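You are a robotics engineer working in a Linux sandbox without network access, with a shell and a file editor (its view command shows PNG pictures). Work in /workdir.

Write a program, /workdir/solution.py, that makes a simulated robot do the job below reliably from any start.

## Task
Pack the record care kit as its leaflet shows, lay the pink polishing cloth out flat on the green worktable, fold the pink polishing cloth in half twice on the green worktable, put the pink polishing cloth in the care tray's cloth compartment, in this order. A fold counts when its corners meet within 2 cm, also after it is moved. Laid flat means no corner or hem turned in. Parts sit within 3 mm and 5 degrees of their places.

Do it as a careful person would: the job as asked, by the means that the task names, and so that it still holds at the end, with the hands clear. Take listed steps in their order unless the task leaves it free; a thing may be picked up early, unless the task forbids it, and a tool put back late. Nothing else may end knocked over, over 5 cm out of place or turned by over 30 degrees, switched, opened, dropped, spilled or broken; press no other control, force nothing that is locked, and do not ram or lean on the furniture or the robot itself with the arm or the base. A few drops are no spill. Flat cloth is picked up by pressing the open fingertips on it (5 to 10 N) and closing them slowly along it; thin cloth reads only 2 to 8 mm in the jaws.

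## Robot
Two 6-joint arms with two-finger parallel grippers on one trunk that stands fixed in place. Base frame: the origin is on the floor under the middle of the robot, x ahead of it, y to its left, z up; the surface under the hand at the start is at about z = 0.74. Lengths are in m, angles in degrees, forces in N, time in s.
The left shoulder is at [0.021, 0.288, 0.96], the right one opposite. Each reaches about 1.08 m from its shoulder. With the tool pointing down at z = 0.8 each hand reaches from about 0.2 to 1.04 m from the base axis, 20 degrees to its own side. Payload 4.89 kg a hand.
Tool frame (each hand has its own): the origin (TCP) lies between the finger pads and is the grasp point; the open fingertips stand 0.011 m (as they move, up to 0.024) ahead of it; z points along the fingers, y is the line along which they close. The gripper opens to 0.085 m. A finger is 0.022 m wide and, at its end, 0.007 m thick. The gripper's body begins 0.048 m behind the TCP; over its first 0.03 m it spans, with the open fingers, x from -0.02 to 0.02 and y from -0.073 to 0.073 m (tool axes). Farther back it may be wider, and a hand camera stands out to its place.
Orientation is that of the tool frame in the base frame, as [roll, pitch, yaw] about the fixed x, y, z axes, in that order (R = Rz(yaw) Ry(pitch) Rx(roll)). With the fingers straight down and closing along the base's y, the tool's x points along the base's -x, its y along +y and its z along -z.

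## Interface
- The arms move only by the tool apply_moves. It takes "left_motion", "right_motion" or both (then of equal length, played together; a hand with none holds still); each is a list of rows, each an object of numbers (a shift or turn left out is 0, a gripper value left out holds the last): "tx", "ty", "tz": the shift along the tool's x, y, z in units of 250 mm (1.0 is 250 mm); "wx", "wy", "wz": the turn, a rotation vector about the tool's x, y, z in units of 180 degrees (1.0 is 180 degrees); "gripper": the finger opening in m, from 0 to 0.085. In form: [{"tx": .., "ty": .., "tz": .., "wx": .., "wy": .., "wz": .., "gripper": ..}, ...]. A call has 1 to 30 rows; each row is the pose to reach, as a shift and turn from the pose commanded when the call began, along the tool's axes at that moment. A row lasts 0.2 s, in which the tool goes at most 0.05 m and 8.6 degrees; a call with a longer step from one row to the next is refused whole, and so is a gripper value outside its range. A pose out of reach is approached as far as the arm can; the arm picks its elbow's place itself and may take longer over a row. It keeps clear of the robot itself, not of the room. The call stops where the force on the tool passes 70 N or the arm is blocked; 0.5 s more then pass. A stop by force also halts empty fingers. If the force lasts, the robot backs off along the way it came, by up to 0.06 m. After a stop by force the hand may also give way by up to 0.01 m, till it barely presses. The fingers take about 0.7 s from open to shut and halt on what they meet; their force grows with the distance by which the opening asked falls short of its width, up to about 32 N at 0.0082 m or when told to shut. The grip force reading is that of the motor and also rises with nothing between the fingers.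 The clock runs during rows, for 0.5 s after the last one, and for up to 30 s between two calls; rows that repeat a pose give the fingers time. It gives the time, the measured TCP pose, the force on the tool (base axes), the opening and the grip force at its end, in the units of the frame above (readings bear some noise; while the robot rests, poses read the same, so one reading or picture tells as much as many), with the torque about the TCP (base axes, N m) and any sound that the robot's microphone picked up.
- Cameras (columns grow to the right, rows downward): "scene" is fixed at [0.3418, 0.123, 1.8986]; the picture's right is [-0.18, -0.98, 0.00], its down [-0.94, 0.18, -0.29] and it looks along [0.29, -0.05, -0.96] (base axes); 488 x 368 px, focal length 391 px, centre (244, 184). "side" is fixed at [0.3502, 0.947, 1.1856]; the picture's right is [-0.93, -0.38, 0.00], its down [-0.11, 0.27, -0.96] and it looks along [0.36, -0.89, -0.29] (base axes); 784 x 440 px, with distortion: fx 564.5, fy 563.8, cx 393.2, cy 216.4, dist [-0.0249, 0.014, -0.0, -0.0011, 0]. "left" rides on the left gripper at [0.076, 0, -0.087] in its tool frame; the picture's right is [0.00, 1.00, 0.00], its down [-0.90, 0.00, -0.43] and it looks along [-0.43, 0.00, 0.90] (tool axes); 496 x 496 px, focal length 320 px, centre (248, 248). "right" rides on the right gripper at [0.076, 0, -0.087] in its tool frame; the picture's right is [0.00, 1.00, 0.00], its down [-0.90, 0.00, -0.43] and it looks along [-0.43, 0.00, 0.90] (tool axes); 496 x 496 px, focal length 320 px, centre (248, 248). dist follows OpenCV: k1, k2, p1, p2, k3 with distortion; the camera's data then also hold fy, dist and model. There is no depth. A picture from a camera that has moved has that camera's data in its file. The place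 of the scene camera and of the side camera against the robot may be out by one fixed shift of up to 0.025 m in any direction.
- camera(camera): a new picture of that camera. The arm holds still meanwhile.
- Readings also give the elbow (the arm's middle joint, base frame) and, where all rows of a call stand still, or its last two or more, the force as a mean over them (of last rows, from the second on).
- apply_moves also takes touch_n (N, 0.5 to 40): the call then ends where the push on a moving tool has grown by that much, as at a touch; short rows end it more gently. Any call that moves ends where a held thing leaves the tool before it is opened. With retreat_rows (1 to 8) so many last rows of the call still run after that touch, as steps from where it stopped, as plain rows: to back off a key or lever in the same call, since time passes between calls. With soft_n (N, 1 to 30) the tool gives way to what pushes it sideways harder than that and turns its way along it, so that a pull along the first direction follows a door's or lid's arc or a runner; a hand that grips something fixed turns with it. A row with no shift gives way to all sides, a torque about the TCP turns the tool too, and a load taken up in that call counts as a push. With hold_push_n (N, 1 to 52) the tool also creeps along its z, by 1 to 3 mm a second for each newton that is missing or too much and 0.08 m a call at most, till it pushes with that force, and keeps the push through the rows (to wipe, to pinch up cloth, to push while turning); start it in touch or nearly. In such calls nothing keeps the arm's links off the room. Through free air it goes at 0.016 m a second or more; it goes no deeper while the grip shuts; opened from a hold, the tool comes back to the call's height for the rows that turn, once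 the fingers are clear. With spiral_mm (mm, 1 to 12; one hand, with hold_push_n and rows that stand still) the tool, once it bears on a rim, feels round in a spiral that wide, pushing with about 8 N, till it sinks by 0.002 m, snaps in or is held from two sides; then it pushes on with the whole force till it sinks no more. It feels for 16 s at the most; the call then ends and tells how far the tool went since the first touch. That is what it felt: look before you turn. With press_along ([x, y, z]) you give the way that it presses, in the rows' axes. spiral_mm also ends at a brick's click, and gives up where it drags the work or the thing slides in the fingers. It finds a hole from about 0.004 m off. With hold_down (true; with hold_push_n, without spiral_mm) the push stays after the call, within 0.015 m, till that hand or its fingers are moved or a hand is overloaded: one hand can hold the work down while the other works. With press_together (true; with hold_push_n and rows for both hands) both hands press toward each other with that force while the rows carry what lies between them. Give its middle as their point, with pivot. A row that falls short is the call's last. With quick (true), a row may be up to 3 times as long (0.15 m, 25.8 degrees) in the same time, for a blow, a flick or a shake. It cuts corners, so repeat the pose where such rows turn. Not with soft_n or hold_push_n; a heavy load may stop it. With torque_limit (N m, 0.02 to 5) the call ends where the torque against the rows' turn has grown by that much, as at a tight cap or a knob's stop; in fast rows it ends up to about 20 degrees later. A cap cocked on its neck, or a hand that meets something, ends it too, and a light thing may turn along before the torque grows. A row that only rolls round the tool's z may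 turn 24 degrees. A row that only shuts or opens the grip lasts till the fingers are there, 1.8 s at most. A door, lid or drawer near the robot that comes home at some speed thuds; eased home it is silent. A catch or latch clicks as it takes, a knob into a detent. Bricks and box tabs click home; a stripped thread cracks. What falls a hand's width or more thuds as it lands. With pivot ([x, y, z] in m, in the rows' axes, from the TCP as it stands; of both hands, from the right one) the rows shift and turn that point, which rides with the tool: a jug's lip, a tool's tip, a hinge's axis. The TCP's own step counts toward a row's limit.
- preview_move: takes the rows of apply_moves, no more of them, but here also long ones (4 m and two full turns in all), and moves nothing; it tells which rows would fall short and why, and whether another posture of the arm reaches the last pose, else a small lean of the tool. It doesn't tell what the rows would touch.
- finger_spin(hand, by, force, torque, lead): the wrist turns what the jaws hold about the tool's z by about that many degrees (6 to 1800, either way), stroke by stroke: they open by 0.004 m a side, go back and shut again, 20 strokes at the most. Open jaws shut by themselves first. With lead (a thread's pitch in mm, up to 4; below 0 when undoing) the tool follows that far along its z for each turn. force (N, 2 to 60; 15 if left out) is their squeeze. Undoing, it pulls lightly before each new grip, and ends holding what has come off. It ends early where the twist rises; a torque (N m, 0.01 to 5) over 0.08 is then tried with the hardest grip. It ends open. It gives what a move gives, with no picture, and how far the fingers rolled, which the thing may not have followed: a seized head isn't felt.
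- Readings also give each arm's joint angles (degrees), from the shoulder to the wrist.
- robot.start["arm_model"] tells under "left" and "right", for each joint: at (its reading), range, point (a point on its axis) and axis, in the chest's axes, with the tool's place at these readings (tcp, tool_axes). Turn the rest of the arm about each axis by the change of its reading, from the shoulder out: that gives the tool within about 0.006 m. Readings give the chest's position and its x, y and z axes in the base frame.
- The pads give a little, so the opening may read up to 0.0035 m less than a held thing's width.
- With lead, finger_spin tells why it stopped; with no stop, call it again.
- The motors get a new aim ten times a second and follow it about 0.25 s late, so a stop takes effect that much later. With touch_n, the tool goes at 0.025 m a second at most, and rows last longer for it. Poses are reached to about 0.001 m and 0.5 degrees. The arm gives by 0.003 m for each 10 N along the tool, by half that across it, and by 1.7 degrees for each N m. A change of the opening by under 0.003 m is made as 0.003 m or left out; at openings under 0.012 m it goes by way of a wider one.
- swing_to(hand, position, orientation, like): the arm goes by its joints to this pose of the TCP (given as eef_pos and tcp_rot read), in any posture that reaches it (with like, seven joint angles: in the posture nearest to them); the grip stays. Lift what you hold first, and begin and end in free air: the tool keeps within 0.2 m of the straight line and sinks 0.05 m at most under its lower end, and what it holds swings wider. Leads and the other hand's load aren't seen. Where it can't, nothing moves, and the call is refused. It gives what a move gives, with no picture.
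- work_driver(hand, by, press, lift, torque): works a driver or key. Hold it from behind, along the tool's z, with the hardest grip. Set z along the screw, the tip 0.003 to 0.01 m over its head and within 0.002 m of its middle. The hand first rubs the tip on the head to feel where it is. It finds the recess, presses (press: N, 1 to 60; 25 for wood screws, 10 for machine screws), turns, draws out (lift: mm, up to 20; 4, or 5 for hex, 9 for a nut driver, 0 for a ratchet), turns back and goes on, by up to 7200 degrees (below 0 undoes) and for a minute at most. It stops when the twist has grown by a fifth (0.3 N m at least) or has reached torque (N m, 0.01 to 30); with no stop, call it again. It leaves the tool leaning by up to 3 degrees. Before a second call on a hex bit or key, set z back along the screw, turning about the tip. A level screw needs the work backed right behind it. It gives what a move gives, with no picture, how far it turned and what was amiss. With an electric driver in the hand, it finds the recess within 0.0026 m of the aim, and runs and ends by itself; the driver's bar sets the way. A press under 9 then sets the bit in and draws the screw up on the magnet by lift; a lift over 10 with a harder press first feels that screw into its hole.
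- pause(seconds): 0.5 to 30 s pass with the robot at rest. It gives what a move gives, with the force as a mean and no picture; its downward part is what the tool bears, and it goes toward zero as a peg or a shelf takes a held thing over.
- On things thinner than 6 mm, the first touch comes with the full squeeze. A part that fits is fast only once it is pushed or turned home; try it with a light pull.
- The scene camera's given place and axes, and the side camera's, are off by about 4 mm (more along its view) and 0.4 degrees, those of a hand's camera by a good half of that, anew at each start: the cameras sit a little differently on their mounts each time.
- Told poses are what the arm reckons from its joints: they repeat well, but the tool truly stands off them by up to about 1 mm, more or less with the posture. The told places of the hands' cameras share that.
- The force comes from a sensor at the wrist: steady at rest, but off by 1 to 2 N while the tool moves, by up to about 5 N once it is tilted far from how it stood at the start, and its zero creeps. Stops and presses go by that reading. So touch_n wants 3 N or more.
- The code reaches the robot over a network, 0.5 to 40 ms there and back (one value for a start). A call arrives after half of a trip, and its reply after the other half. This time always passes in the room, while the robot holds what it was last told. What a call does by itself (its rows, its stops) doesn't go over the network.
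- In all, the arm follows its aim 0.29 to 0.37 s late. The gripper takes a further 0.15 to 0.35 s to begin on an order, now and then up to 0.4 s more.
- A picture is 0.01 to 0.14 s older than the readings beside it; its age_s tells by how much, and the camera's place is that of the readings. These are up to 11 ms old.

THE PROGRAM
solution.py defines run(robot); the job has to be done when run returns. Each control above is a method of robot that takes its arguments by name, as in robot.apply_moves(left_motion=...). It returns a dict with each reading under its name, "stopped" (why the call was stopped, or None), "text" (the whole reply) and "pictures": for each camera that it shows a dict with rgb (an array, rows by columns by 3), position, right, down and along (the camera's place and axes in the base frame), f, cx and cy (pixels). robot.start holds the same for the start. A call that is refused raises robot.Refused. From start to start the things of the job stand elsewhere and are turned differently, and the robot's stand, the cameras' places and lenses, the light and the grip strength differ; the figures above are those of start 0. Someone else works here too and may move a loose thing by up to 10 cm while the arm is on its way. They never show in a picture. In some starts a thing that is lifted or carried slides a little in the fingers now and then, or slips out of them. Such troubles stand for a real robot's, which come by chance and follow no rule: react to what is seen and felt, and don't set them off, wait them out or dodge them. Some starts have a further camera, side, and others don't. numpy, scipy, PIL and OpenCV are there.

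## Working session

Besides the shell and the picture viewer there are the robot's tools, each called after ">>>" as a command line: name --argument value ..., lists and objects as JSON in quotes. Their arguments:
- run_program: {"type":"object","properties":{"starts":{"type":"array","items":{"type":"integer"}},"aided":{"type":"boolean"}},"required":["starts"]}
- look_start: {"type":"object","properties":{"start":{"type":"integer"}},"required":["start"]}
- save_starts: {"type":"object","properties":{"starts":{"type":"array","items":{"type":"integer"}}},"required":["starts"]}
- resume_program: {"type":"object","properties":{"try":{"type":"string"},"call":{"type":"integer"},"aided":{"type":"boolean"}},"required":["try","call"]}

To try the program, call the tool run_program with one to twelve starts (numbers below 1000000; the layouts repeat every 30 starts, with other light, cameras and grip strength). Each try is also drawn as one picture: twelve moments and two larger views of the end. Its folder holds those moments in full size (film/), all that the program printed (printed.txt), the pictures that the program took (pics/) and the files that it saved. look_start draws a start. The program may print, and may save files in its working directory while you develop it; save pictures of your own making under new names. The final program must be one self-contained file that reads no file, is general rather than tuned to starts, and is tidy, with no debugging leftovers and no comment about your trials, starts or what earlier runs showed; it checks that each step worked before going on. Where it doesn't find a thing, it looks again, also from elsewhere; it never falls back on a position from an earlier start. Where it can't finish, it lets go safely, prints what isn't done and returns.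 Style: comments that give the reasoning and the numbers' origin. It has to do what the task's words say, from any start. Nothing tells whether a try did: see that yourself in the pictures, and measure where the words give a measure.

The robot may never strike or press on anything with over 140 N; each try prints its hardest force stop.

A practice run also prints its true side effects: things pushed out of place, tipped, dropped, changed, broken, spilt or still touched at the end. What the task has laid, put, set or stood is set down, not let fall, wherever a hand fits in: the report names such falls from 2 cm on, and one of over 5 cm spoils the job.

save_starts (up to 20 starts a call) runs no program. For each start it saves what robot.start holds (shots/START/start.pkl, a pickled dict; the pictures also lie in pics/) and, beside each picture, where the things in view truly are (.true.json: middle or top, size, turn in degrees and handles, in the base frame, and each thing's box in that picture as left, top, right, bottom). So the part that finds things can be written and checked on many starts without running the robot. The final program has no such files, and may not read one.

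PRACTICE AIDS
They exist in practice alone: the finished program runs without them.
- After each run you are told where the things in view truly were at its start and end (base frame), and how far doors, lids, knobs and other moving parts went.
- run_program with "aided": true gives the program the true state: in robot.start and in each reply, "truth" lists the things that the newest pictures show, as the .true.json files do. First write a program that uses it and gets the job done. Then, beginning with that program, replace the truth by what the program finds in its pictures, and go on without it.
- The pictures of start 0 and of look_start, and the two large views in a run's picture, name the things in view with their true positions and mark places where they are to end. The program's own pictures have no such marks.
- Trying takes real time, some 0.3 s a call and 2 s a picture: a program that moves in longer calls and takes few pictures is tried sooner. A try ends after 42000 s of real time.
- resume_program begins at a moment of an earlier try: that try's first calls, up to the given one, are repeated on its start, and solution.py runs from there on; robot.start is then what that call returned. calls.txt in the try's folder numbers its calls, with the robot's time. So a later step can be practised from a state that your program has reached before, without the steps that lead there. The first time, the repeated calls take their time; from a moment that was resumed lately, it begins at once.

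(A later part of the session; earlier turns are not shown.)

```bash
cd /workdir && cat src/00_head.py src/10_arms.py src/50_bench.py
```

```text
"""Pack the record care kit, lay the polishing cloth flat, fold it twice and stow it.

Lengths are in metres and angles in degrees; poses are 4 x 4 matrices in the base frame.
"""
import collections
import copy
import functools
import itertools

import cv2
import numpy as np
from scipy import ndimage, optimize
from scipy.spatial.transform import Rotation

HANDS = ("left", "right")
OTHER = {"left": "right", "right": "left"}
UP = np.array([0.0, 0.0, 1.0])


class GiveUp(Exception):
    """A step cannot be finished; the message says what is left undone."""


# ------------------------------------------------------------------------------------------------
# Geometry
# ------------------------------------------------------------------------------------------------

def unit(vector):
    vector = np.asarray(vector, float)
    return vector / np.maximum(np.linalg.norm(vector, axis=-1, keepdims=True), 1e-12)


def dist(a, b):
    return np.linalg.norm(np.asarray(a) - np.asarray(b), axis=-1)


def wrap(angle, period=360.0):
    return (angle + period / 2) % period - period / 2


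def bearing(vector):
    return np.degrees(np.arctan2(vector[1], vector[0]))


def toward(angle):
    """The level unit vector with that bearing, as (x, y)."""
    return np.array([np.cos(np.radians(angle)), np.sin(np.radians(angle))])


def spin(axis, angle):
    return Rotation.from_rotvec(unit(axis) * np.radians(angle)).as_matrix()


def angle_between(a, b):
    return np.degrees(np.arccos(np.clip(unit(a) @ unit(b), -1.0, 1.0)))


def swing(a, b):
    """The smallest rotation that takes direction a to direction b."""
    axis = np.cross(a, b)
    return spin(axis if np.linalg.norm(axis) > 1e-9 else [1, 0, 0], angle_between(a, b))


def pose(position, rotation=np.eye(3)):
    result = np.eye(4)
    result[:3, :3], result[:3, 3] = rotation, position
    return result


def shifted(frame, shift):
    return pose(frame[:3, 3] + shift, frame[:3, :3])


def at_height(frame, z):
    return pose([*frame[:2, 3], z], frame[:3, :3])


def apply(frame, points):
    return np.asarray(points) @ frame[:3, :3].T + frame[:3, 3]


def inverse(frame):
    return pose(-frame[:3, :3].T @ frame[:3, 3], frame[:3, :3].T)


def nudged(frame, change):
    """The frame shifted by change[:3] and turned about its own origin by the vector change[3:]."""
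    return pose(frame[:3, 3] + change[:3], Rotation.from_rotvec(change[3:]).as_matrix() @ frame[:3, :3])


def turn_between(a, b):
    return np.degrees(Rotation.from_matrix(a[:3, :3].T @ b[:3, :3]).magnitude())


# ------------------------------------------------------------------------------------------------
# Arms
# ------------------------------------------------------------------------------------------------

DOWN = np.diag([-1.0, 1.0, -1.0])   # fingers down, closing along y, camera on the robot's side
WIDE_OPEN = 0.085
# Lengths read off arm_model. The wrist lies beside the plane of upper arm and forearm.
SHOULDER_Z, ARM_LENGTH, WRIST_OFFSET, WRIST_LINK, WRIST_TO_TCP = 0.96, 0.425 + 0.392, 0.133, 0.100, 0.242
WRIST_RANGE = 168.0                 # the last joint has +-175 degrees


def tool(position, yaw=0.0, lean=(0.0, 0.0)):
    """Fingers down, turned by yaw; lean is a level vector (degrees long) that the body tips toward."""
    return pose(position, spin([-lean[1], lean[0], 0], np.hypot(*lean)) @ spin(UP, yaw) @ DOWN)


def fingertip(opening):
    """How far the fingertips stand ahead of the TCP: 11 mm open, 24 mm shut, on a 57 mm link's arc."""
    link = 0.05715
    return 0.024 - link * (0.9957 - np.sqrt(1 - ((opening / 2 - 0.0053) / link) ** 2))


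class Arms:
    """Moves the hands through base-frame poses. Rows count from the last commanded pose, so that is kept."""

    def __init__(self, robot):
        self.robot = robot
        self.reply = robot.start
        self.axis = {hand: np.array(robot.start["arm_model"][hand]["point"][0][:2]) for hand in HANDS}
        self.aim = {hand: self.pose(hand) for hand in HANDS}

    def pose(self, hand):
        rotation = Rotation.from_euler("xyz", self.reply[hand + "_tcp_rot"], degrees=True)
        return pose(self.reply[hand + "_eef_pos"], rotation.as_matrix())

    def gap(self, hand):
        return self.reply[hand + "_finger_gap"]

    def force(self, hand):
        return np.array(self.reply[hand + "_ft_force"])

    def slack_yaw(self, hand, position):
        """The yaw at which the wrist's last joint is in the middle of its range there."""
        reach = np.asarray(position)[:2] - self.axis[hand]
        beside = np.degrees(np.arcsin(min(WRIST_OFFSET / np.linalg.norm(reach), 0.9)))
        return bearing(reach) + (beside if hand == "left" else -beside)

    def stretch(self, hand, frame):
        """The share of their joint length that upper arm and forearm have to span for this tool pose."""
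        wrist = apply(frame, [0, 0, -WRIST_TO_TCP])
        radius = np.sqrt(max(dist(wrist[:2], self.axis[hand]) ** 2 - WRIST_OFFSET ** 2, 0))
        # The link before the wrist lies in the arm's plane, square to the tool.
        link = WRIST_LINK * unit([-frame[2, 2], frame[:2, 2] @ toward(self.slack_yaw(hand, wrist))])
        return dist([radius, wrist[2] - SHOULDER_Z], link) / ARM_LENGTH

    def split(self, hand, frame):
        """A tool pose's lean (a rotation vector) and its yaw, unwrapped into the wrist's range."""
        lean = swing(UP, -frame[:3, 2])
        middle = self.slack_yaw(hand, frame[:3, 3])
        yaw = bearing(-(lean.T @ frame[:3, 0]))
        return Rotation.from_matrix(lean).as_rotvec(), middle + wrap(yaw - middle)

    def wrist_allows(self, hand, frame):
        return abs(self.split(hand, frame)[1] - self.slack_yaw(hand, frame[:3, 3])) < WRIST_RANGE

    def rows_needed(self, hand, start, goal, step, turn):
        (lean_a, yaw_a), (lean_b, yaw_b) = self.split(hand, start), self.split(hand, goal)
        sweep = np.degrees(dist(lean_a, lean_b)), abs(yaw_b - yaw_a)
        angle = np.hypot(*sweep) + 0.4 * min(sweep)
        return max(1, int(np.ceil(max(dist(start[:3, 3], goal[:3, 3]) / step, angle / turn))))

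    def line(self, hand, start, goal, count):
        """Poses on the straight way to the goal; the yaw goes round the way that the wrist can."""
        (lean_a, yaw_a), (lean_b, yaw_b) = self.split(hand, start), self.split(hand, goal)
        return [pose(start[:3, 3] + s * (goal[:3, 3] - start[:3, 3]),
                     Rotation.from_rotvec(lean_a + s * (lean_b - lean_a)).as_matrix()
                     @ spin(UP, yaw_a + s * (yaw_b - yaw_a)) @ DOWN)
                for s in np.arange(1, count + 1) / count]

    def route(self, goals, step=0.048, turn=8.2):
        """For each hand, poses through its list of goals; both hands reach each goal together."""
        goals = {hand: way if isinstance(way, list) else [way] for hand, way in goals.items()}
        tracks = {hand: [self.aim[hand]] for hand in goals}
        for leg in zip(*goals.values()):
            count = max(self.rows_needed(hand, tracks[hand][-1], goal, step, turn)
                        for hand, goal in zip(goals, leg))
            for hand, goal in zip(goals, leg):
                tracks[hand] += self.line(hand, tracks[hand][-1], goal, count)
        return {hand: track[1:] for hand, track in tracks.items()}

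    def rows(self, hand, track, openings=None):
        rows = []
        for index, frame in enumerate(track):
            change = inverse(self.aim[hand]) @ frame
            values = [*change[:3, 3] / 0.25, *Rotation.from_matrix(change[:3, :3]).as_rotvec() / np.pi]
            rows.append(dict(zip(("tx", "ty", "tz", "wx", "wy", "wz"), map(float, values))))
            if openings is not None and openings[index] is not None:
                rows[-1]["gripper"] = float(np.clip(openings[index], 0.0, WIDE_OPEN))
        return rows

    def play(self, tracks, grip=None, **options):
        """Run the tracks, a pose a row, and tell whether they were run to their end.

        grip gives a hand's opening: one value for all rows, or a list with one for each.
        """
        count = len(next(iter(tracks.values())))
        openings = {hand: value if isinstance(value, list) else [value] * count
                    for hand, value in (grip or {}).items()}
        for first in range(0, count, 30):
            chunk = slice(first, first + 30)
            motions = {hand + "_motion": self.rows(hand, track[chunk], openings.get(hand, [None] * count)[chunk])
                       for hand, track in tracks.items()}
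            self.reply = self.robot.apply_moves(**motions, **options)
            goals = {hand: track[chunk][-1] for hand, track in tracks.items()}
            # A row that falls short ends the call without notice, so the poses are compared.
            arrived = not self.reply["stopped"] and all(
                dist(self.pose(hand)[:3, 3], goal[:3, 3]) < 0.006 and turn_between(self.pose(hand), goal) < 3
                for hand, goal in goals.items())
            # The commanded pose is never told. Readings scatter round it by 0.5 mm, so after a plain
            # move it is put halfway between goal and reading, and errors die away instead of adding up.
            for hand, goal in goals.items():
                plain = arrived and "hold_push_n" not in options
                self.aim[hand] = self.line(hand, goal, self.pose(hand), 2)[0] if plain else self.pose(hand)
            if not arrived:
                return False
        return True

    def move(self, grip=None, step=0.048, turn=8.2, settle=0, options=None, **goals):
        """Straight moves through the given poses (left=..., right=...), then `settle` rows at rest."""
        tracks = {hand: track + track[-1:] * settle for hand, track in self.route(goals, step, turn).items()}
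        return self.play(tracks, grip, **(options or {}))

    def travel(self, grip=None, **goals):
        """A brisk move through free air, with a row at rest so that a picture can follow."""
        return self.move(grip, step=0.075, turn=20.0, settle=1, options={"quick": True}, **goals)

    def set_grip(self, **openings):
        return self.play({hand: [self.aim[hand]] for hand in openings}, openings)

    def can_reach(self, **goals):
        """Whether the hands would get through these poses, by the robot's own preview."""
        tracks = self.route(goals, step=0.25, turn=60.0)
        reply = self.robot.preview_move(**{hand + "_motion": self.rows(hand, track)
                                           for hand, track in tracks.items()})
        return not any("fall short" in key for key in reply)


# ------------------------------------------------------------------------------------------------
# What is known of the bench
# ------------------------------------------------------------------------------------------------

SAFE_Z = 0.89                       # the TCP's height at which shut fingers pass over the tall bottle
PARKED = {"left": tool([0.40, 0.60, 1.05]), "right": tool([0.42, -0.45, 1.05])}
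TRAY_MET = 0.35                     # a true fit meets about 0.7 of the tray's borders, a false one under 0.2


def overlook(point, height, yaw=0.0, lean=12.0):
    """A tool pose whose camera is that high over the table and has the point clear of the fingers."""
    frame = tool(np.zeros(3), yaw, lean * toward(yaw))
    eye = np.array([*(np.asarray(point)[:2] - 0.03 * height * toward(yaw)), TABLE_Z + height])
    return shifted(frame, eye - apply(frame, CAMERA_IN_TOOL[:3, 3]))


@functools.lru_cache(maxsize=None)
def hand_points(opening):
    """Points over the gripper, its camera and the wrist, for clearance checks; the first 60 are on a fingertip."""
    weights = np.array([np.prod(np.where(list(itertools.product((0, 1), repeat=3)), mix, 1 - np.array(mix)), 1)
                        for mix in itertools.product((0, 0.33, 0.67, 1), (0, 0.25, 0.5, 0.75, 1), (0, 0.5, 1))])
    camera = [(x, y, z) for z in (-0.072, -0.125) for x in (0.04, 0.10) for y in (-0.028, 0.028)]
    wrist = [(x, y, z) for z in (-0.16, -0.30) for x in (-0.06, 0.06) for y in (-0.06, 0.06)]
    return np.vstack([weights @ block for block in [*hand_blocks(opening), np.array(camera), np.array(wrist)]])


class Bench:
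    """The tray and the parts as last seen, and the cameras that see them."""

    def __init__(self, robot):
        self.robot = robot
        self.arms = Arms(robot)
        self.mount = {hand: np.eye(4) for hand in HANDS}
        self.tray = None
        self.loose = {}             # part -> frame
        self.packed = []
        self.wide_views = []

    def look(self, hand):
        picture = self.robot.camera(camera=hand)["pictures"][hand]
        return View(picture, self.mount[hand], self.arms.gap(hand))

    def view_from(self, hand, frame):
        """Go there over the top of everything, and take a picture."""
        here = self.arms.aim[hand]
        way = [at_height(here, SAFE_Z)] if here[2, 3] < SAFE_Z - 0.005 else []
        self.arms.travel(**{hand: way + [frame]})
        return self.look(hand)

    def places(self):
        return {**self.loose, **{part: self.tray @ part.pocket for part in self.packed}}

    def clearance(self, points, but=None):
        """The least distance of these points from the parts and the tray."""
        local = apply(inverse(self.tray), points)
        foam, cloth = (outside(size, local - [x, 0, 0]) for x, size in (FOAM_BAY, CLOTH_BAY))
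        walls = np.maximum(outside(TRAY_SIZE, local), -np.minimum(foam, cloth))
        least = min(block_distance(across, local[:, 2] - top).min()
                    for across, top in ((walls, TRAY_TOP), (foam, FOAM_TOP), (cloth, POCKET_FLOOR)))
        for part, frame in self.places().items():
            near = points[dist(points, part.middle(frame)) < np.hypot(part.radius, part.height / 2) + 0.03]
            if part is not but and len(near):
                least = min(least, part.distance(apply(inverse(frame), near)).min())
        return least

    def without_parts(self, view, extra=()):
        """A copy of the view in which the known parts block the sight."""
        other = copy.copy(view)
        other.clear = view.clear.copy()
        for part, frame in [*self.places().items(), *extra]:
            other.hide(apply(frame, part.edge))
        return other

    def track_tray(self, views, held=()):
        """Bring the tray's place up to date, searching if it has been moved; False if it isn't to be seen."""
        def fit_from(frame):
            self.tray = frame
            return refine_tray(frame, [self.without_parts(view, held) for view in views], self.packed)[::2]

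        before = self.tray
        fits = [] if before is None else [fit_from(before)]
        if not fits or fits[0][1] < 1.5 * TRAY_MET:
            fits.append(fit_from(search_tray(views, self.packed, before)))
        frame, met = max(fits, key=lambda fit: fit[1])
        # In deep shade few borders are met; then it does if the search comes out at the old place.
        seen = met > TRAY_MET or (before is not None and dist(fits[1][0][:3, 3], before[:3, 3]) < 0.003)
        self.tray = frame if seen else before
        return seen

    def calibrate(self, hand, far_views):
        """A hand camera sits some millimetres off its told place, more than the pockets' 1 mm of play.

        Seen from three sides, the tray gives its own place and the camera's seat together.
        """
        for _ in range(3):
            middle = apply(self.tray, [FOAM_BAY[0], 0, 0])[:2]
            slack = self.arms.slack_yaw(hand, middle)
            views = [self.view_from(hand, tool([*(middle + 0.04 * toward(slack + yaw)), z], slack + yaw))
                     for yaw, z in ((-100, 0.90), (5, 0.95), (110, 0.89))]
            frame, mount, met = refine_tray(self.tray, views + far_views, self.packed, mount=self.mount[hand])
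            if min(refine_tray(frame, [view], self.packed, reaches=(2,))[2] for view in views) > TRAY_MET:
                self.tray, self.mount[hand] = frame, mount
                return
            # The views disagree, so the tray was moved meanwhile.
            for view in views + far_views:
                view.frame = view.told @ self.mount[hand]
            far_views = [self.view_from(hand, overlook(middle, 0.42))]
            self.track_tray(far_views)
        raise GiveUp("the tray could not be measured")

    def overview(self, round_number=0):
        """Views of the right half of the table from high up; each further round stands elsewhere."""
        offset = 0.07 * toward(137 * round_number) * (round_number > 0)
        middle = np.array([0.53, -0.20]) if self.tray is None else self.tray[:2, 3] - [0.08, 0]
        spots = [middle + offset + [0, y] for y in (-0.14, 0.03, 0.20, 0.37)[:3 + (round_number > 0)]]
        spots.sort(key=lambda spot: spot[1] * np.sign(middle[1] - self.arms.aim["right"][1, 3] + 1e-6))
        self.wide_views = [self.view_from("right", overlook(spot, 0.42)) for spot in spots]
        return self.wide_views

    def take_stock(self):
        """Find the tray, calibrate the right camera on it and find the parts."""
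        self.arms.travel(grip={hand: WIDE_OPEN for hand in HANDS}, left=PARKED["left"],
                         right=overlook([0.53, -0.34], 0.42))
        for round_number in range(4):
            views = self.overview(round_number)
            if self.track_tray(views):
                self.calibrate("right", views)
                self.loose = search_parts(KIT, views, self.tray, {})
                return
        raise GiveUp("the tray was not found")

    def recheck(self, views):
        """Drop what these views should show and don't, and look in them for what is missing."""
        for part, frame in list(self.loose.items()):
            shown = [view for view in views if view.sees(view.project(apply(frame, part.edge))).mean() > 0.8]
            if shown:
                score, frame = slide(part, [frame], shown, square_of_shifts(0.004, 0.001))[0]
                if likeness(part, frame, shown)[0] < DOUBTFUL:
                    del self.loose[part]
        missing = [part for part in KIT if part not in self.places()]
        if missing:
            self.loose.update(search_parts(missing, views, self.tray, self.places()))

    def is_seated(self, part, views):
        """Whether the views show the part down in its pocket; one on the rim stands 10 mm higher."""
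        home = self.tray @ part.pocket
        frame = refine(part.seated, home, views, (0, 1) if part.round else (0, 1, 5), (4, 3, 2))
        return (dist(frame[:3, 3], home[:3, 3]) < 0.0025 and turn_between(frame, home) < 4
                and likeness(part.seated, frame, views)[0] > DOUBTFUL)

    def hunt(self, part):
        """Search the table and the tray for a lost part, from new places each time."""
        for round_number in range(4):
            views = self.overview(round_number)
            self.track_tray(views)
            self.recheck(views)
            if part not in self.loose:
                self.loose.update(search_parts([part], views, self.tray, self.places(), on_tray=True))
            if part in self.loose:
                return
        raise GiveUp(f"the {part.name} was not found")
```

```bash
cd /workdir && cat src/55_pack.py; cat dev/shim.py dev/trace.py dev/ov.sh dev/fl.sh dev/cl.sh dev/rs.sh
```

```text
# ------------------------------------------------------------------------------------------------
# Packing
# ------------------------------------------------------------------------------------------------

SQUEEZE = 0.008                     # asking for this much under a part's width gives the full grip
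RELEASE = 0.006                     # the jaws open by this much to let go between close neighbours
MOST_LEAN = 56.0                    # leaning further, the gripper's body would meet the table

# frame: the TCP's pose in the part's frame; aside: how far off centre the open jaws come down.
Grasp = collections.namedtuple("Grasp", "frame width aside merit")


def backed_off(frame, distance):
    return shifted(frame, -distance * frame[:3, 2])


def lean_of(rotation):
    """How far a tool's fingers point away from straight down."""
    return angle_between(rotation[:3, 2], -UP)


def standing_grasps(part):
    """From straight above, at the part's own grip.

    Higher up or off the middle only where room is short, and leaning only too near the robot's body.
    """
    sides = [(yaw, part.grip_width, 0.0) for yaw in range(0, 360, 15 if part.round else 180)]
    if not part.round:
        sides += [(yaw, width, shift) for yaw in (0, 180) for width, shift in
                  ((part.grip_width, part.size[0] / 4), (part.grip_width, -part.size[0] / 4))]
        sides += [(yaw, part.size[0], 0.0) for yaw in (90, 270) if part.size[0] < 0.07]
    for (yaw, width, shift), (rise, lean) in itertools.product(sides, ((0, 0), (0.005, 0), (0.003, 16), (0.003, -16))):
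        tips = pose([shift, 0, part.grip_height + rise], spin(UP, yaw) @ DOWN @ spin([0, 1, 0], lean))
        yield Grasp(backed_off(tips, fingertip(width)), width, 0.0,
                    -0.003 * ((rise > 0) + (shift != 0) + (width != part.grip_width)) - 0.02 * (lean != 0))


def tumbled_grasps(part, frame):
    """For a part that lies on its side or its top.

    Best is a hand that leans toward the part's top: a quarter turn about the closing line then stands
    the part up. Where there is no room for that, any grasp serves to move it to a free place.
    """
    axis, ground = frame[:3, 2], apply(frame, part.edge)[:, 2].min()
    if not part.round:
        lines = [line for line in frame[:3, :3].T if abs(line[2]) < 0.6]
    elif axis[2] < -0.7:
        lines = [frame[:3, :3] @ [*toward(yaw), 0] for yaw in range(0, 180, 30)]
    else:
        lines = [unit(np.cross(UP, axis))]
    rolls = part.round and axis[2] >= -0.7
    for line, side, lean, share in itertools.product(lines, (1, -1), (54, 45, 20, 0, -20, -45),
                                                     (0.42, 0.22, 0.62, 0.88) if rolls else (0.5,)):
        along = spin(line, lean) @ unit(line * line[2] - UP)
        hand = pose(apply(frame, UP * share * part.height),
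                    np.column_stack([np.cross(side * line, along), side * line, along]))
        rise = ground + 0.002 - apply(hand, hand_points(0.03)[:60, :] * [1, 0, 1])[:, 2].min()
        hand = backed_off(hand, max(rise, 0.0) / -along[2])
        skin = apply(inverse(hand) @ frame, part.skin)
        between = skin[(abs(skin[:, 0]) < 0.012) & (skin[:, 2] < 0.020)]
        if len(between) and np.ptp(between[:, 1]) < 0.075:
            grasp = inverse(frame) @ hand
            tilt = angle_between(next_attitude(frame[:3, :3], grasp)[:, 2], UP)
            merit = 1e-4 * (angle_between(axis, UP) - tilt) + 0.002 * hand[2, 0] - 0.004 * abs(share - 0.42)
            for aside in (0.0, 0.004, -0.004) if rolls else (0.0,):     # a cylinder rolls into the jaws
                yield Grasp(grasp, np.ptp(between[:, 1]), aside, merit - abs(aside))


def next_attitude(rotation, grasp):
    """The most upright way in which a part that is held like that can be set down squarely."""
    options = []
    for face in np.vstack([np.eye(3), -np.eye(3)]):
        if abs(face[2]) < 0.5:      # on its side: the one that is most nearly up, the jaws staying level
            face = unit(face - grasp[:3, 1] * (face @ grasp[:3, 1]) + 1e-6 * UP)
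        attitude = swing(rotation @ face, UP) @ rotation
        lean = lean_of(attitude @ grasp[:3, :3])
        options.append((lean > MOST_LEAN, round(-face[2]), lean, attitude))
    return min(options, key=lambda option: option[:3])[3]


class Packer:
    """Puts the parts in their pockets with the right hand."""

    def __init__(self, bench):
        self.bench, self.arms = bench, bench.arms
        self.part = None            # the part in the jaws,
        self.held = None            # its pose in the tool's frame,
        self.width = 0.0            # and its width between the pads

    def pack_all(self):
        bench, tries = self.bench, collections.Counter()
        while len(bench.packed) < len(KIT) or not self.all_seated():
            part = next(part for part in KIT if part not in bench.packed)
            tries[part] += 1
            if tries[part] > 12:
                raise GiveUp(f"the {part.name} could not be packed")
            self.pack(part, tries[part])

    def all_seated(self):
        """A last look at the whole kit; what isn't seated counts as loose again."""
        bench = self.bench
        middle = apply(bench.tray, [FOAM_BAY[0], 0, 0])
        doubted = list(bench.packed)
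        for offset in ([0.02, 0], [-0.03, 0.07], [0.07, -0.07]):
            view = bench.view_from("right", overlook(middle[:2] + offset, 0.27))
            bench.track_tray([view])
            doubted = [part for part in doubted if not bench.is_seated(part, [view])]
            if not doubted:
                return True
        for part in doubted:
            self.unpack(part)
        return False

    def unpack(self, part):
        self.bench.packed.remove(part)
        self.bench.loose[part] = self.bench.tray @ part.pocket

    def pack(self, part, attempt):
        """One go at a part. If anything is amiss it ends with the hand empty and up, for a new look."""
        if part not in self.bench.loose:
            self.bench.hunt(part)
        view = self.look_over(part, attempt)
        if view is None or not self.pick(part, view):
            return
        if not self.insert() and self.holding():
            self.set_down()
        if self.part is not None:       # it has slipped out, and is searched for in the next go
            self.let_go(self.width + RELEASE)

    def look_over(self, part, attempt):
        """A view of the part from above and a little aside, from a new side in each attempt.

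        None if the part has gone, or if it sits in its pocket after all.
        """
        bench = self.bench
        place = part.middle(bench.loose.pop(part))[:2]
        aside = 0.05 * toward(bearing(bench.tray[:2, 3] - place) + 100 * (attempt - 1))
        view = bench.view_from("right", overlook(place + aside, 0.29))
        bench.track_tray([view])
        if dist(place, apply(bench.tray, part.pocket[:3, 3])[:2]) < 0.01 and bench.is_seated(part, [view]):
            bench.packed.append(part)
            return None
        bench.loose.update(search_parts([part], [view], bench.tray, bench.places(), hints=[place]))
        bench.recheck([view])
        return view if part in bench.loose else None

    # Choosing the grasp

    def seats(self, part, grasp, width):
        """Tool poses that have the part in its pocket and room to let go, best first, each with its merit."""
        bench, options = self.bench, []
        points = hand_points(round(width + RELEASE, 3))
        middle = apply(bench.tray, [FOAM_BAY[0], 0, 0])
        for yaw in range(0, 360, 15 if part.round else 180):
            frame = bench.tray @ part.pocket @ pose(np.zeros(3), spin(UP, yaw)) @ grasp
            if self.arms.wrist_allows("right", frame) and lean_of(frame) < 20:
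                room = bench.clearance(apply(frame, points), part)
                merit = (min(room, 0.002)
                         - 0.004 * dist(apply(frame, CAMERA_IN_TOOL[:3, 3])[:2], middle[:2])   # a view of the tray
                         - 3e-6 * abs(self.arms.split("right", frame)[1])
                         - 0.002 * (not part.round and bool(part.marks) and yaw == 180))       # labels all one way
                if room > -0.0005:
                    options.append((merit, frame))
        return sorted(options, key=lambda option: -option[0])

    def choose_grasp(self, part, frame):
        """The best grasp that has room and is within reach, and the opening to come down with."""
        bench, options = self.bench, []
        standing = angle_between(frame[:3, 2], UP) < 50
        ground = apply(frame, part.edge)[:, 2].min()
        for grasp in standing_grasps(part) if standing else tumbled_grasps(part, frame):
            hand = frame @ grasp.frame @ pose([0, grasp.aside, 0])
            if not self.arms.wrist_allows("right", hand):
                continue
            merit = grasp.merit - 4e-6 * abs(self.arms.split("right", hand)[1])
            if standing and not part.round:
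                merit += max([seat[0] for seat in self.seats(part, grasp.frame, grasp.width)], default=-0.01)
            for play in (0.016, 0.011, 0.006):
                opening = round(min(grasp.width + play, WIDE_OPEN), 3)
                points = apply(hand, hand_points(opening))
                # The way in counts too: the fingertips pass all points behind their last place.
                points = np.vstack([points] + [points[:240] - back * hand[:3, 2] for back in (0.015, 0.03)])
                room = bench.clearance(points, part)
                if points[:, 2].min() > ground + 0.0005 and room > -0.001:
                    options.append((merit + min(room, play / 2) - 0.01 * (room < 0.001), hand, grasp, opening))
        for _, hand, grasp, opening in sorted(options, key=lambda option: -option[0])[:60]:
            if self.arms.can_reach(right=[at_height(hand, SAFE_Z), backed_off(hand, 0.04), hand]):
                return grasp, opening
        raise GiveUp(f"there is no room to take the {part.name}")

    # The moves

    def holding(self):
        """The pads give by up to 3.5 mm; empty, the jaws close by the whole squeeze."""
        left = "left the tool" in (self.arms.reply["stopped"] or "")
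        return not left and self.arms.gap("right") > self.width - 0.0055

    def let_go(self, opening):
        """Open and draw straight back, then up."""
        self.arms.set_grip(right=min(opening, WIDE_OPEN))
        self.part = None
        here = self.arms.aim["right"]
        back = backed_off(here, 0.04)
        self.arms.move(right=[backed_off(here, 0.015), back, at_height(back, max(SAFE_Z, back[2, 3] + 0.02))],
                       settle=1)

    def pick(self, part, far_view):
        """Take the part. False if the hand is still empty."""
        bench, arms = self.bench, self.arms
        for _ in range(3):
            frame = bench.loose[part]
            grasp, opening = self.choose_grasp(part, frame)
            # The last look is from just over the part, so that it can hardly have been moved since.
            proud = -apply(inverse(grasp.frame), part.edge)[:, 2].min() + fingertip(opening)
            hover = backed_off(frame @ grasp.frame, proud + 0.014)
            here = arms.aim["right"]
            level = max(SAFE_Z, hover[2, 3])
            arms.travel(grip={"right": opening},
                        right=[at_height(here, max(level, here[2, 3])), at_height(hover, level), hover])
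            found = self.confirm(part, frame, far_view, bench.look("right"))
            if found is None:
                return False
            if dist(found[:3, 3], frame[:3, 3]) < 0.012 and turn_between(found, frame) < 12:
                break
        else:
            return False
        hand = found @ grasp.frame @ pose([0, grasp.aside, 0])
        arms.move(right=backed_off(hand, proud + 0.005))
        arrived = arms.move(right=hand, step=0.01, options={"touch_n": 5})
        if arrived or dist(arms.pose("right")[:3, 3], hand[:3, 3]) < 0.003:
            self.width = grasp.width
            arms.set_grip(right=self.width - SQUEEZE)
            if self.holding() and arms.gap("right") < self.width + 0.004:
                # The jaws centre the part between them; along the pads it stays where it was.
                miss = apply(inverse(arms.pose("right")), hand[:3, 3]) * [1, 0, 1]
                self.part, self.held = part, pose(miss) @ inverse(grasp.frame)
                del bench.loose[part]
                return True
        self.let_go(opening)
        return False

    def confirm(self, part, frame, far_view, view):
        """The part's pose from both views; None if the near one doesn't show it there any more."""
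        bench = self.bench
        _, alone = fit_at(part, part.middle(frame), [view], bench.tray)
        _, found = fit_part(part, [frame, alone], [far_view, view], grounds_at(frame[:3, 3], bench.tray))
        score, score_alone = (likeness(part, fit, [view])[0] for fit in (found, alone))
        if score < max(DOUBTFUL, score_alone - 0.4):
            bench.loose[part] = alone
            return None
        if part.round:
            found[:3, :3] = swing(frame[:3, 2], found[:3, 2]) @ frame[:3, :3]
        bench.loose[part] = found
        return found

    def carry(self, goal):
        """Take the part to over its goal, as low as it safely goes, as one does with what could drop."""
        arms, start = self.arms, self.arms.aim["right"]
        points = np.vstack([hand_points(round(self.width, 3))[::3], apply(self.held, self.part.edge[::2])])
        line = [start] + arms.line("right", start, goal, arms.rows_needed("right", start, goal, 0.035, 7.5))
        for foot in np.arange(TRAY_TOP + 0.02, 0.92, 0.005):
            way = [shifted(frame, UP * (foot - apply(frame, points)[:, 2].min())) for frame in line]
            if (way[0][2, 3] > start[2, 3] - 0.02
                    and self.bench.clearance(np.vstack([apply(frame, points) for frame in way])) > 0.012):
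                break
        first = at_height(start, min(way[0][2, 3], start[2, 3] + 0.01))
        return arms.move(right=[first, *way], settle=1) and self.holding()

    def look_at_held(self, view):
        """Bring the part's pose in the jaws up to date: it may have slid along the pads or turned on them."""
        part, hand = self.part, self.arms.pose("right")
        kept = refine(part, hand @ self.held, [view], (0, 1), (4, 3, 2))
        shifts = square_of_shifts(0.016, 0.002)[:, [0, 2, 1]] @ hand[:3, :3].T
        turned = [hand @ pose(np.zeros(3), spin([0, 1, 0], angle)) @ self.held for angle in range(-24, 25, 6)]
        slid = max((refine(part, frame, [view], reaches=(4, 3, 2)) for _, frame in slide(part, turned, [view], shifts)[:3]),
                   key=lambda frame: likeness(part, frame, [view])[0])
        if likeness(part, slid, [view])[0] > likeness(part, kept, [view])[0] + 0.25:
            self.held = inverse(hand) @ slid
        elif dist(kept[:3, 3], (hand @ self.held)[:3, 3]) < 0.002:
            self.held = inverse(hand) @ kept

    def insert(self):
        """Put the held part in its pocket and let go. False if it is still held, or lost on the way."""
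        bench, arms, part = self.bench, self.arms, self.part
        for _ in range(4):
            seats = self.seats(part, inverse(self.held), self.width)
            if not seats or not self.carry(seats[0][1]):
                return False
            home = inverse(bench.tray) @ seats[0][1] @ self.held
            view = bench.look("right")
            self.look_at_held(view)
            if not bench.track_tray([view], [(part, arms.pose("right") @ self.held)]):
                return False
            goal = bench.tray @ home @ inverse(self.held)
            if dist(goal[:2, 3], arms.aim["right"][:2, 3]) < 0.006 and turn_between(goal, arms.aim["right"]) < 5:
                break
        else:
            return False

        def standing_proud():
            return arms.pose("right")[2, 3] - goal[2, 3]

        way = [at_height(goal, arms.aim["right"][2, 3]), shifted(goal, UP * (POCKET_DEPTH + 0.004))]
        if not (arms.move(right=way, step=0.02) and self.holding()):
            return False
        arms.move(right=shifted(goal, -UP * 0.0005), step=0.0025, options={"touch_n": 4})
        # A part that has entered only needs pushing on; feeling round would drag the light tray about.
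        if 0.0015 < standing_proud() < POCKET_DEPTH - 0.0015 and self.holding():
            arms.move(right=at_height(arms.aim["right"], goal[2, 3] - 0.0005), step=0.002, options={"touch_n": 7})
        if standing_proud() > 0.003 and self.holding():
            arms.play({"right": [arms.aim["right"]] * 3}, hold_push_n=8, spiral_mm=4)
        if standing_proud() > 0.003 and self.holding():
            arms.move(right=shifted(arms.aim["right"], UP * 0.025), step=0.015)
            return False
        self.let_go(self.width + RELEASE)
        view = bench.look("right")
        bench.packed.append(part)
        bench.track_tray([view])
        if not bench.is_seated(part, [view]):
            self.unpack(part)
        return True

    def free_spots(self):
        """Flat, bare places for the held part, as (x, y, ground): near ones with room all round first."""
        here, part = self.arms.aim["right"][:2, 3], self.part
        plan, spots = Plan(here - 0.35, here + 0.35, 0.005), []
        reach = np.hypot(part.radius, part.height / 4)
        for name, ground in (("table", TABLE_Z), ("board", BOARD_Z)):
            bare = np.any([seen & (odds > 0.5) for odds, seen in
                           (plan.straighten(view, view.odds(name), ground) for view in self.bench.wide_views)], 0)
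            room = ndimage.distance_transform_edt(np.pad(bare, 1))[1:-1:3, 1:-1:3] * plan.cell - reach
            spots += [(dist(place, here) - 4 * min(free, 0.04), np.array([*place, ground]))
                      for place, free in zip(plan.points[::3, ::3][room > 0.008], room[room > 0.008])]
        return [spot for _, spot in sorted(spots, key=lambda spot: spot[0])]

    def set_down(self):
        """Set the held part on a free place, as upright as the grasp allows, to be taken afresh."""
        bench, arms, part = self.bench, self.arms, self.part
        attitude = next_attitude((arms.aim["right"] @ self.held)[:3, :3], inverse(self.held))
        yaws = [0, 45, -45, 90, -90, 135, -135, 180]
        if attitude[2, 2] < 0.7:        # lying, its top should point away from the robot for the next grasp
            yaws.sort(key=lambda yaw: abs(wrap(bearing(attitude[:, 2]) + yaw)))
        opening = min(self.width + 0.015, WIDE_OPEN)
        points = np.vstack([hand_points(round(opening, 3)), apply(self.held, part.edge)])
        for spot, yaw in itertools.product(self.free_spots()[:400:3], yaws):
            frame = resting(part, spot, spin(UP, yaw) @ attitude, spot[2])
            goal = frame @ inverse(self.held)
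            if (arms.wrist_allows("right", goal) and bench.clearance(apply(goal, points)) > 0.02
                    and arms.can_reach(right=[shifted(arms.aim["right"], UP * 0.05), shifted(goal, UP * 0.05), goal])):
                break
        else:
            raise GiveUp(f"there is no free place to set down the {part.name}")
        if self.carry(goal):
            arms.move(right=shifted(goal, UP * 0.016), step=0.02)
            arms.move(right=shifted(goal, -UP * 0.012), step=0.003, options={"touch_n": 3.5})
            self.let_go(opening)
            bench.loose[part] = frame


# ---- development shim (not part of the final program)
import time as _time, pickle as _pickle, os as _os
np.set_printoptions(precision=4, suppress=True, linewidth=220)
_log = open('log.txt', 'w', buffering=1)
def log(*a): print(*a, file=_log)
TRUTH = {}
class Spy:
    """Wraps the robot: logs calls, keeps the truth, saves pictures with their data."""
    def __init__(s, robot):
        s._r = robot; s.Refused = robot.Refused; s.n = 0; s.t0 = _time.time(); s.tag = ''
        s.start = dict(robot.start); s.note(robot.start); s.last = s.start; s.calls = 0
        if 'left_eef_pos' not in s.start:
            s.start.update(robot.pause(seconds=0.5))
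        if 'arm_model' not in s.start:
            s.start['arm_model'] = {'left': {'point': [[0.06, 0.42, 0]]}, 'right': {'point': [[0.06, -0.42, 0]]}}
        s.meta = []
    def note(s, r):
        for t in r.get('truth', []) or []: TRUTH[t['name']] = t
    def camera(s, camera):
        r = s._r.camera(camera=camera); s.note(r); s.calls += 1
        p = r['pictures'][camera]; s.n += 1
        _pickle.dump(dict(pic={k: (cv2.imencode('.png', v)[1] if k == 'rgb' else v) for k, v in p.items()}, camera=camera, truth=r.get('truth'), all=dict(TRUTH), tag=s.tag,
                          last={k: v for k, v in s.last.items() if k not in ('pictures', 'truth', 'text')}), open('v%03d.pkl' % s.n, 'wb'))
        log(' [%d] pic v%03d' % (s.calls, s.n), camera, s.tag)
        return r
    def preview_move(s, **kw):
        r = s._r.preview_move(**kw); s.calls += 1
        if any('fall short' in k for k in r): log(' [%d] preview' % s.calls, r['text'].replace('\n', ' | ')[:300])
        return r
    def __getattr__(s, name):
        f = getattr(s._r, name)
        def call(**kw):
            t0 = _time.time(); r = f(**kw); s.last = r; s.calls += 1
            hs = [h for h in HANDS if h + '_motion' in kw] or HANDS
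            n = len(kw.get(hs[0] + '_motion', []))
            log(' [%d]' % s.calls, name[:5], n, {k: v for k, v in kw.items() if 'motion' not in k} or '', 'real %.0f/%.0f' % (_time.time() - t0, _time.time() - s.t0), 't', r.get('time'), r['stopped'] or '',
                *[(h[0], r[h + '_eef_pos'], r[h + '_tcp_rot'], r[h + '_ft_force'], r[h + '_finger_gap']) for h in hs],
                *[l for l in r['text'].split('\n') if not l.startswith(('time', 'left', 'right', 'chest', 'truth'))])
            return r
        return call

def _short(x):
    if isinstance(x, Part): return x.name
    if isinstance(x, np.ndarray): return ('T%s/%.0f' % (x[:3, 3].round(4), angle_between(x[:3, 2], UP))) if x.shape == (4, 4) else str(x.round(3)) if x.size < 9 else 'arr'
    if isinstance(x, (tuple, list)): return '(' + ','.join(map(_short, x[:6])) + ')'
    if isinstance(x, dict): return '{' + ','.join(_short(k) for k in x) + '}'
    if isinstance(x, (float, np.floating)): return '%.4g' % x
    if isinstance(x, (bool, np.bool_, int, str, type(None), np.integer)): return str(x)
    return '.'
SPY = []
def trace(owner, *names, enter=False):
    for name in names:
        def wrap_(f, name=name):
            def g(*a, **k):
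                args = ','.join(s for s in map(_short, a) if s != '.')
                if enter:
                    log('>', name, args)
                    if SPY: old, SPY[0].tag = SPY[0].tag, name + ':' + args[:24]
                r = f(*a, **k)
                if enter and SPY: SPY[0].tag = old
                log('<', name, args[:40] if enter else args[:120], '->', _short(r)); return r
            return g
        if owner is None: globals()[name] = wrap_(globals()[name])
        else: setattr(owner, name, wrap_(getattr(owner, name)))
TN = dict(zip([p.name for p in KIT], ['green bubble level', 'walnut record brush', 'purple stylus gel pot', 'black stylus scale', 'silver record weight', 'red stylus box', 'yellow stylus brush', 'orange cleaner bottle', 'blue cleaner bottle', 'brass spindle adapter']))
def report_parts():
    t = TRUTH.get('record care tray')
    if not t: return
    T = pose([*t['centre'][:2], 0], spin(UP, t['yaw'])); bad = []
    for p in KIT:
        q = TRUTH.get(TN[p.name])
        if q and (dist(p.middle(T @ p.pocket), q['centre']) > 0.003 or q['tilt'] > 4): bad.append((p.name, q['centre'], q['tilt']))
    log('RESULT parts not seated:', bad)
#!/bin/bash
# ov.sh PREFIX: one line a start
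for d in $(ls -d /workdir/runs/$1_start* | sort -V); do echo -n "${d##*start}: "; sed -n '/^SPOT/,$p' $d/log.txt | grep -E "^CLOTH (see)|^> (spread|pull|roll|wipe|fold|stow)|GIVEUP|CRASH|^DONE" | python3 -c "
import sys,re
o=[];last=''
for l in sys.stdin:
    w=l.split()
    if w[0]=='CLOTH':
        d=[int(x) for x in w[11:15]+w[16:18]]; s='%s/%s'%(w[7].lstrip('0'),w[9])
        if last=='fold_once': s+='(%d,%d)'%min((d[0],d[2]),(d[1],d[3]),key=sum)
        if last in('fold_twice','stow'): s+='(%d)'%max(d)
        o.append(s)
    elif w[0]=='>': last=w[1]; o.append({'fold_once':'F1','fold_twice':'F2','roll_out':'roll','wipe':'w'}.get(w[1],w[1]))
    else: o.append(l.strip()[:50])
print(' '.join(o))"; done
#!/bin/bash
# fl.sh RUN: the fold story
grep -E "^CLOTH (see|hanging|before|after|end|wiped|taken)|OUT|^> |PINCH|FOLDED|VAR|stopped|SHORT|GIVEUP|CRASH|Error|DONE|^< (drape|take).*False" /workdir/runs/$1/log.txt | sed -E "s/real [0-9]+\///; s/; the commanded pose.*//; s/\('[lr]'.*//; s/^CLOTH //; s/ (True|False) [0-9]+,[0-9-]+:.*//" | cut -c1-150
#!/bin/bash
# cl.sh RUN [from,to] [width]: the cloth story
grep -E "^SPOT|^CLOTH (see|end)|OUT|^> (spread|pull|fold|stow|draw)|^< drape.*False|^< (lay_flat|put_away)|PINCH|GRIP|^DONE|STAYED|GIVEUP|CRASH|Error|OVERS|stopped" /workdir/runs/$1/log.txt | sed -n '/^SPOT/,$p' | grep -v "'touch_n': 3" | sed "s/real [0-9/]* //; s/ the commanded pose.*//; s/('[lr]'.*//; s/{left,right},{left,right},//; s/^CLOTH //" | cut -c1-${3:-170} | sed -n "${2:-1,60}p"
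#!/bin/bash
for r in "$@"; do echo "== $r"; grep -E "PINCH|^CLOTH|pic v|CRASH|Error|HEM|OUT|GIVEUP" /workdir/runs/$r/log.txt | cut -c1-120 | sed 's/.*pic //' | tr '\n' '|' | sed 's/|CLOTH/ /g' | tr '|' '\n' | tail -n +5; done
```

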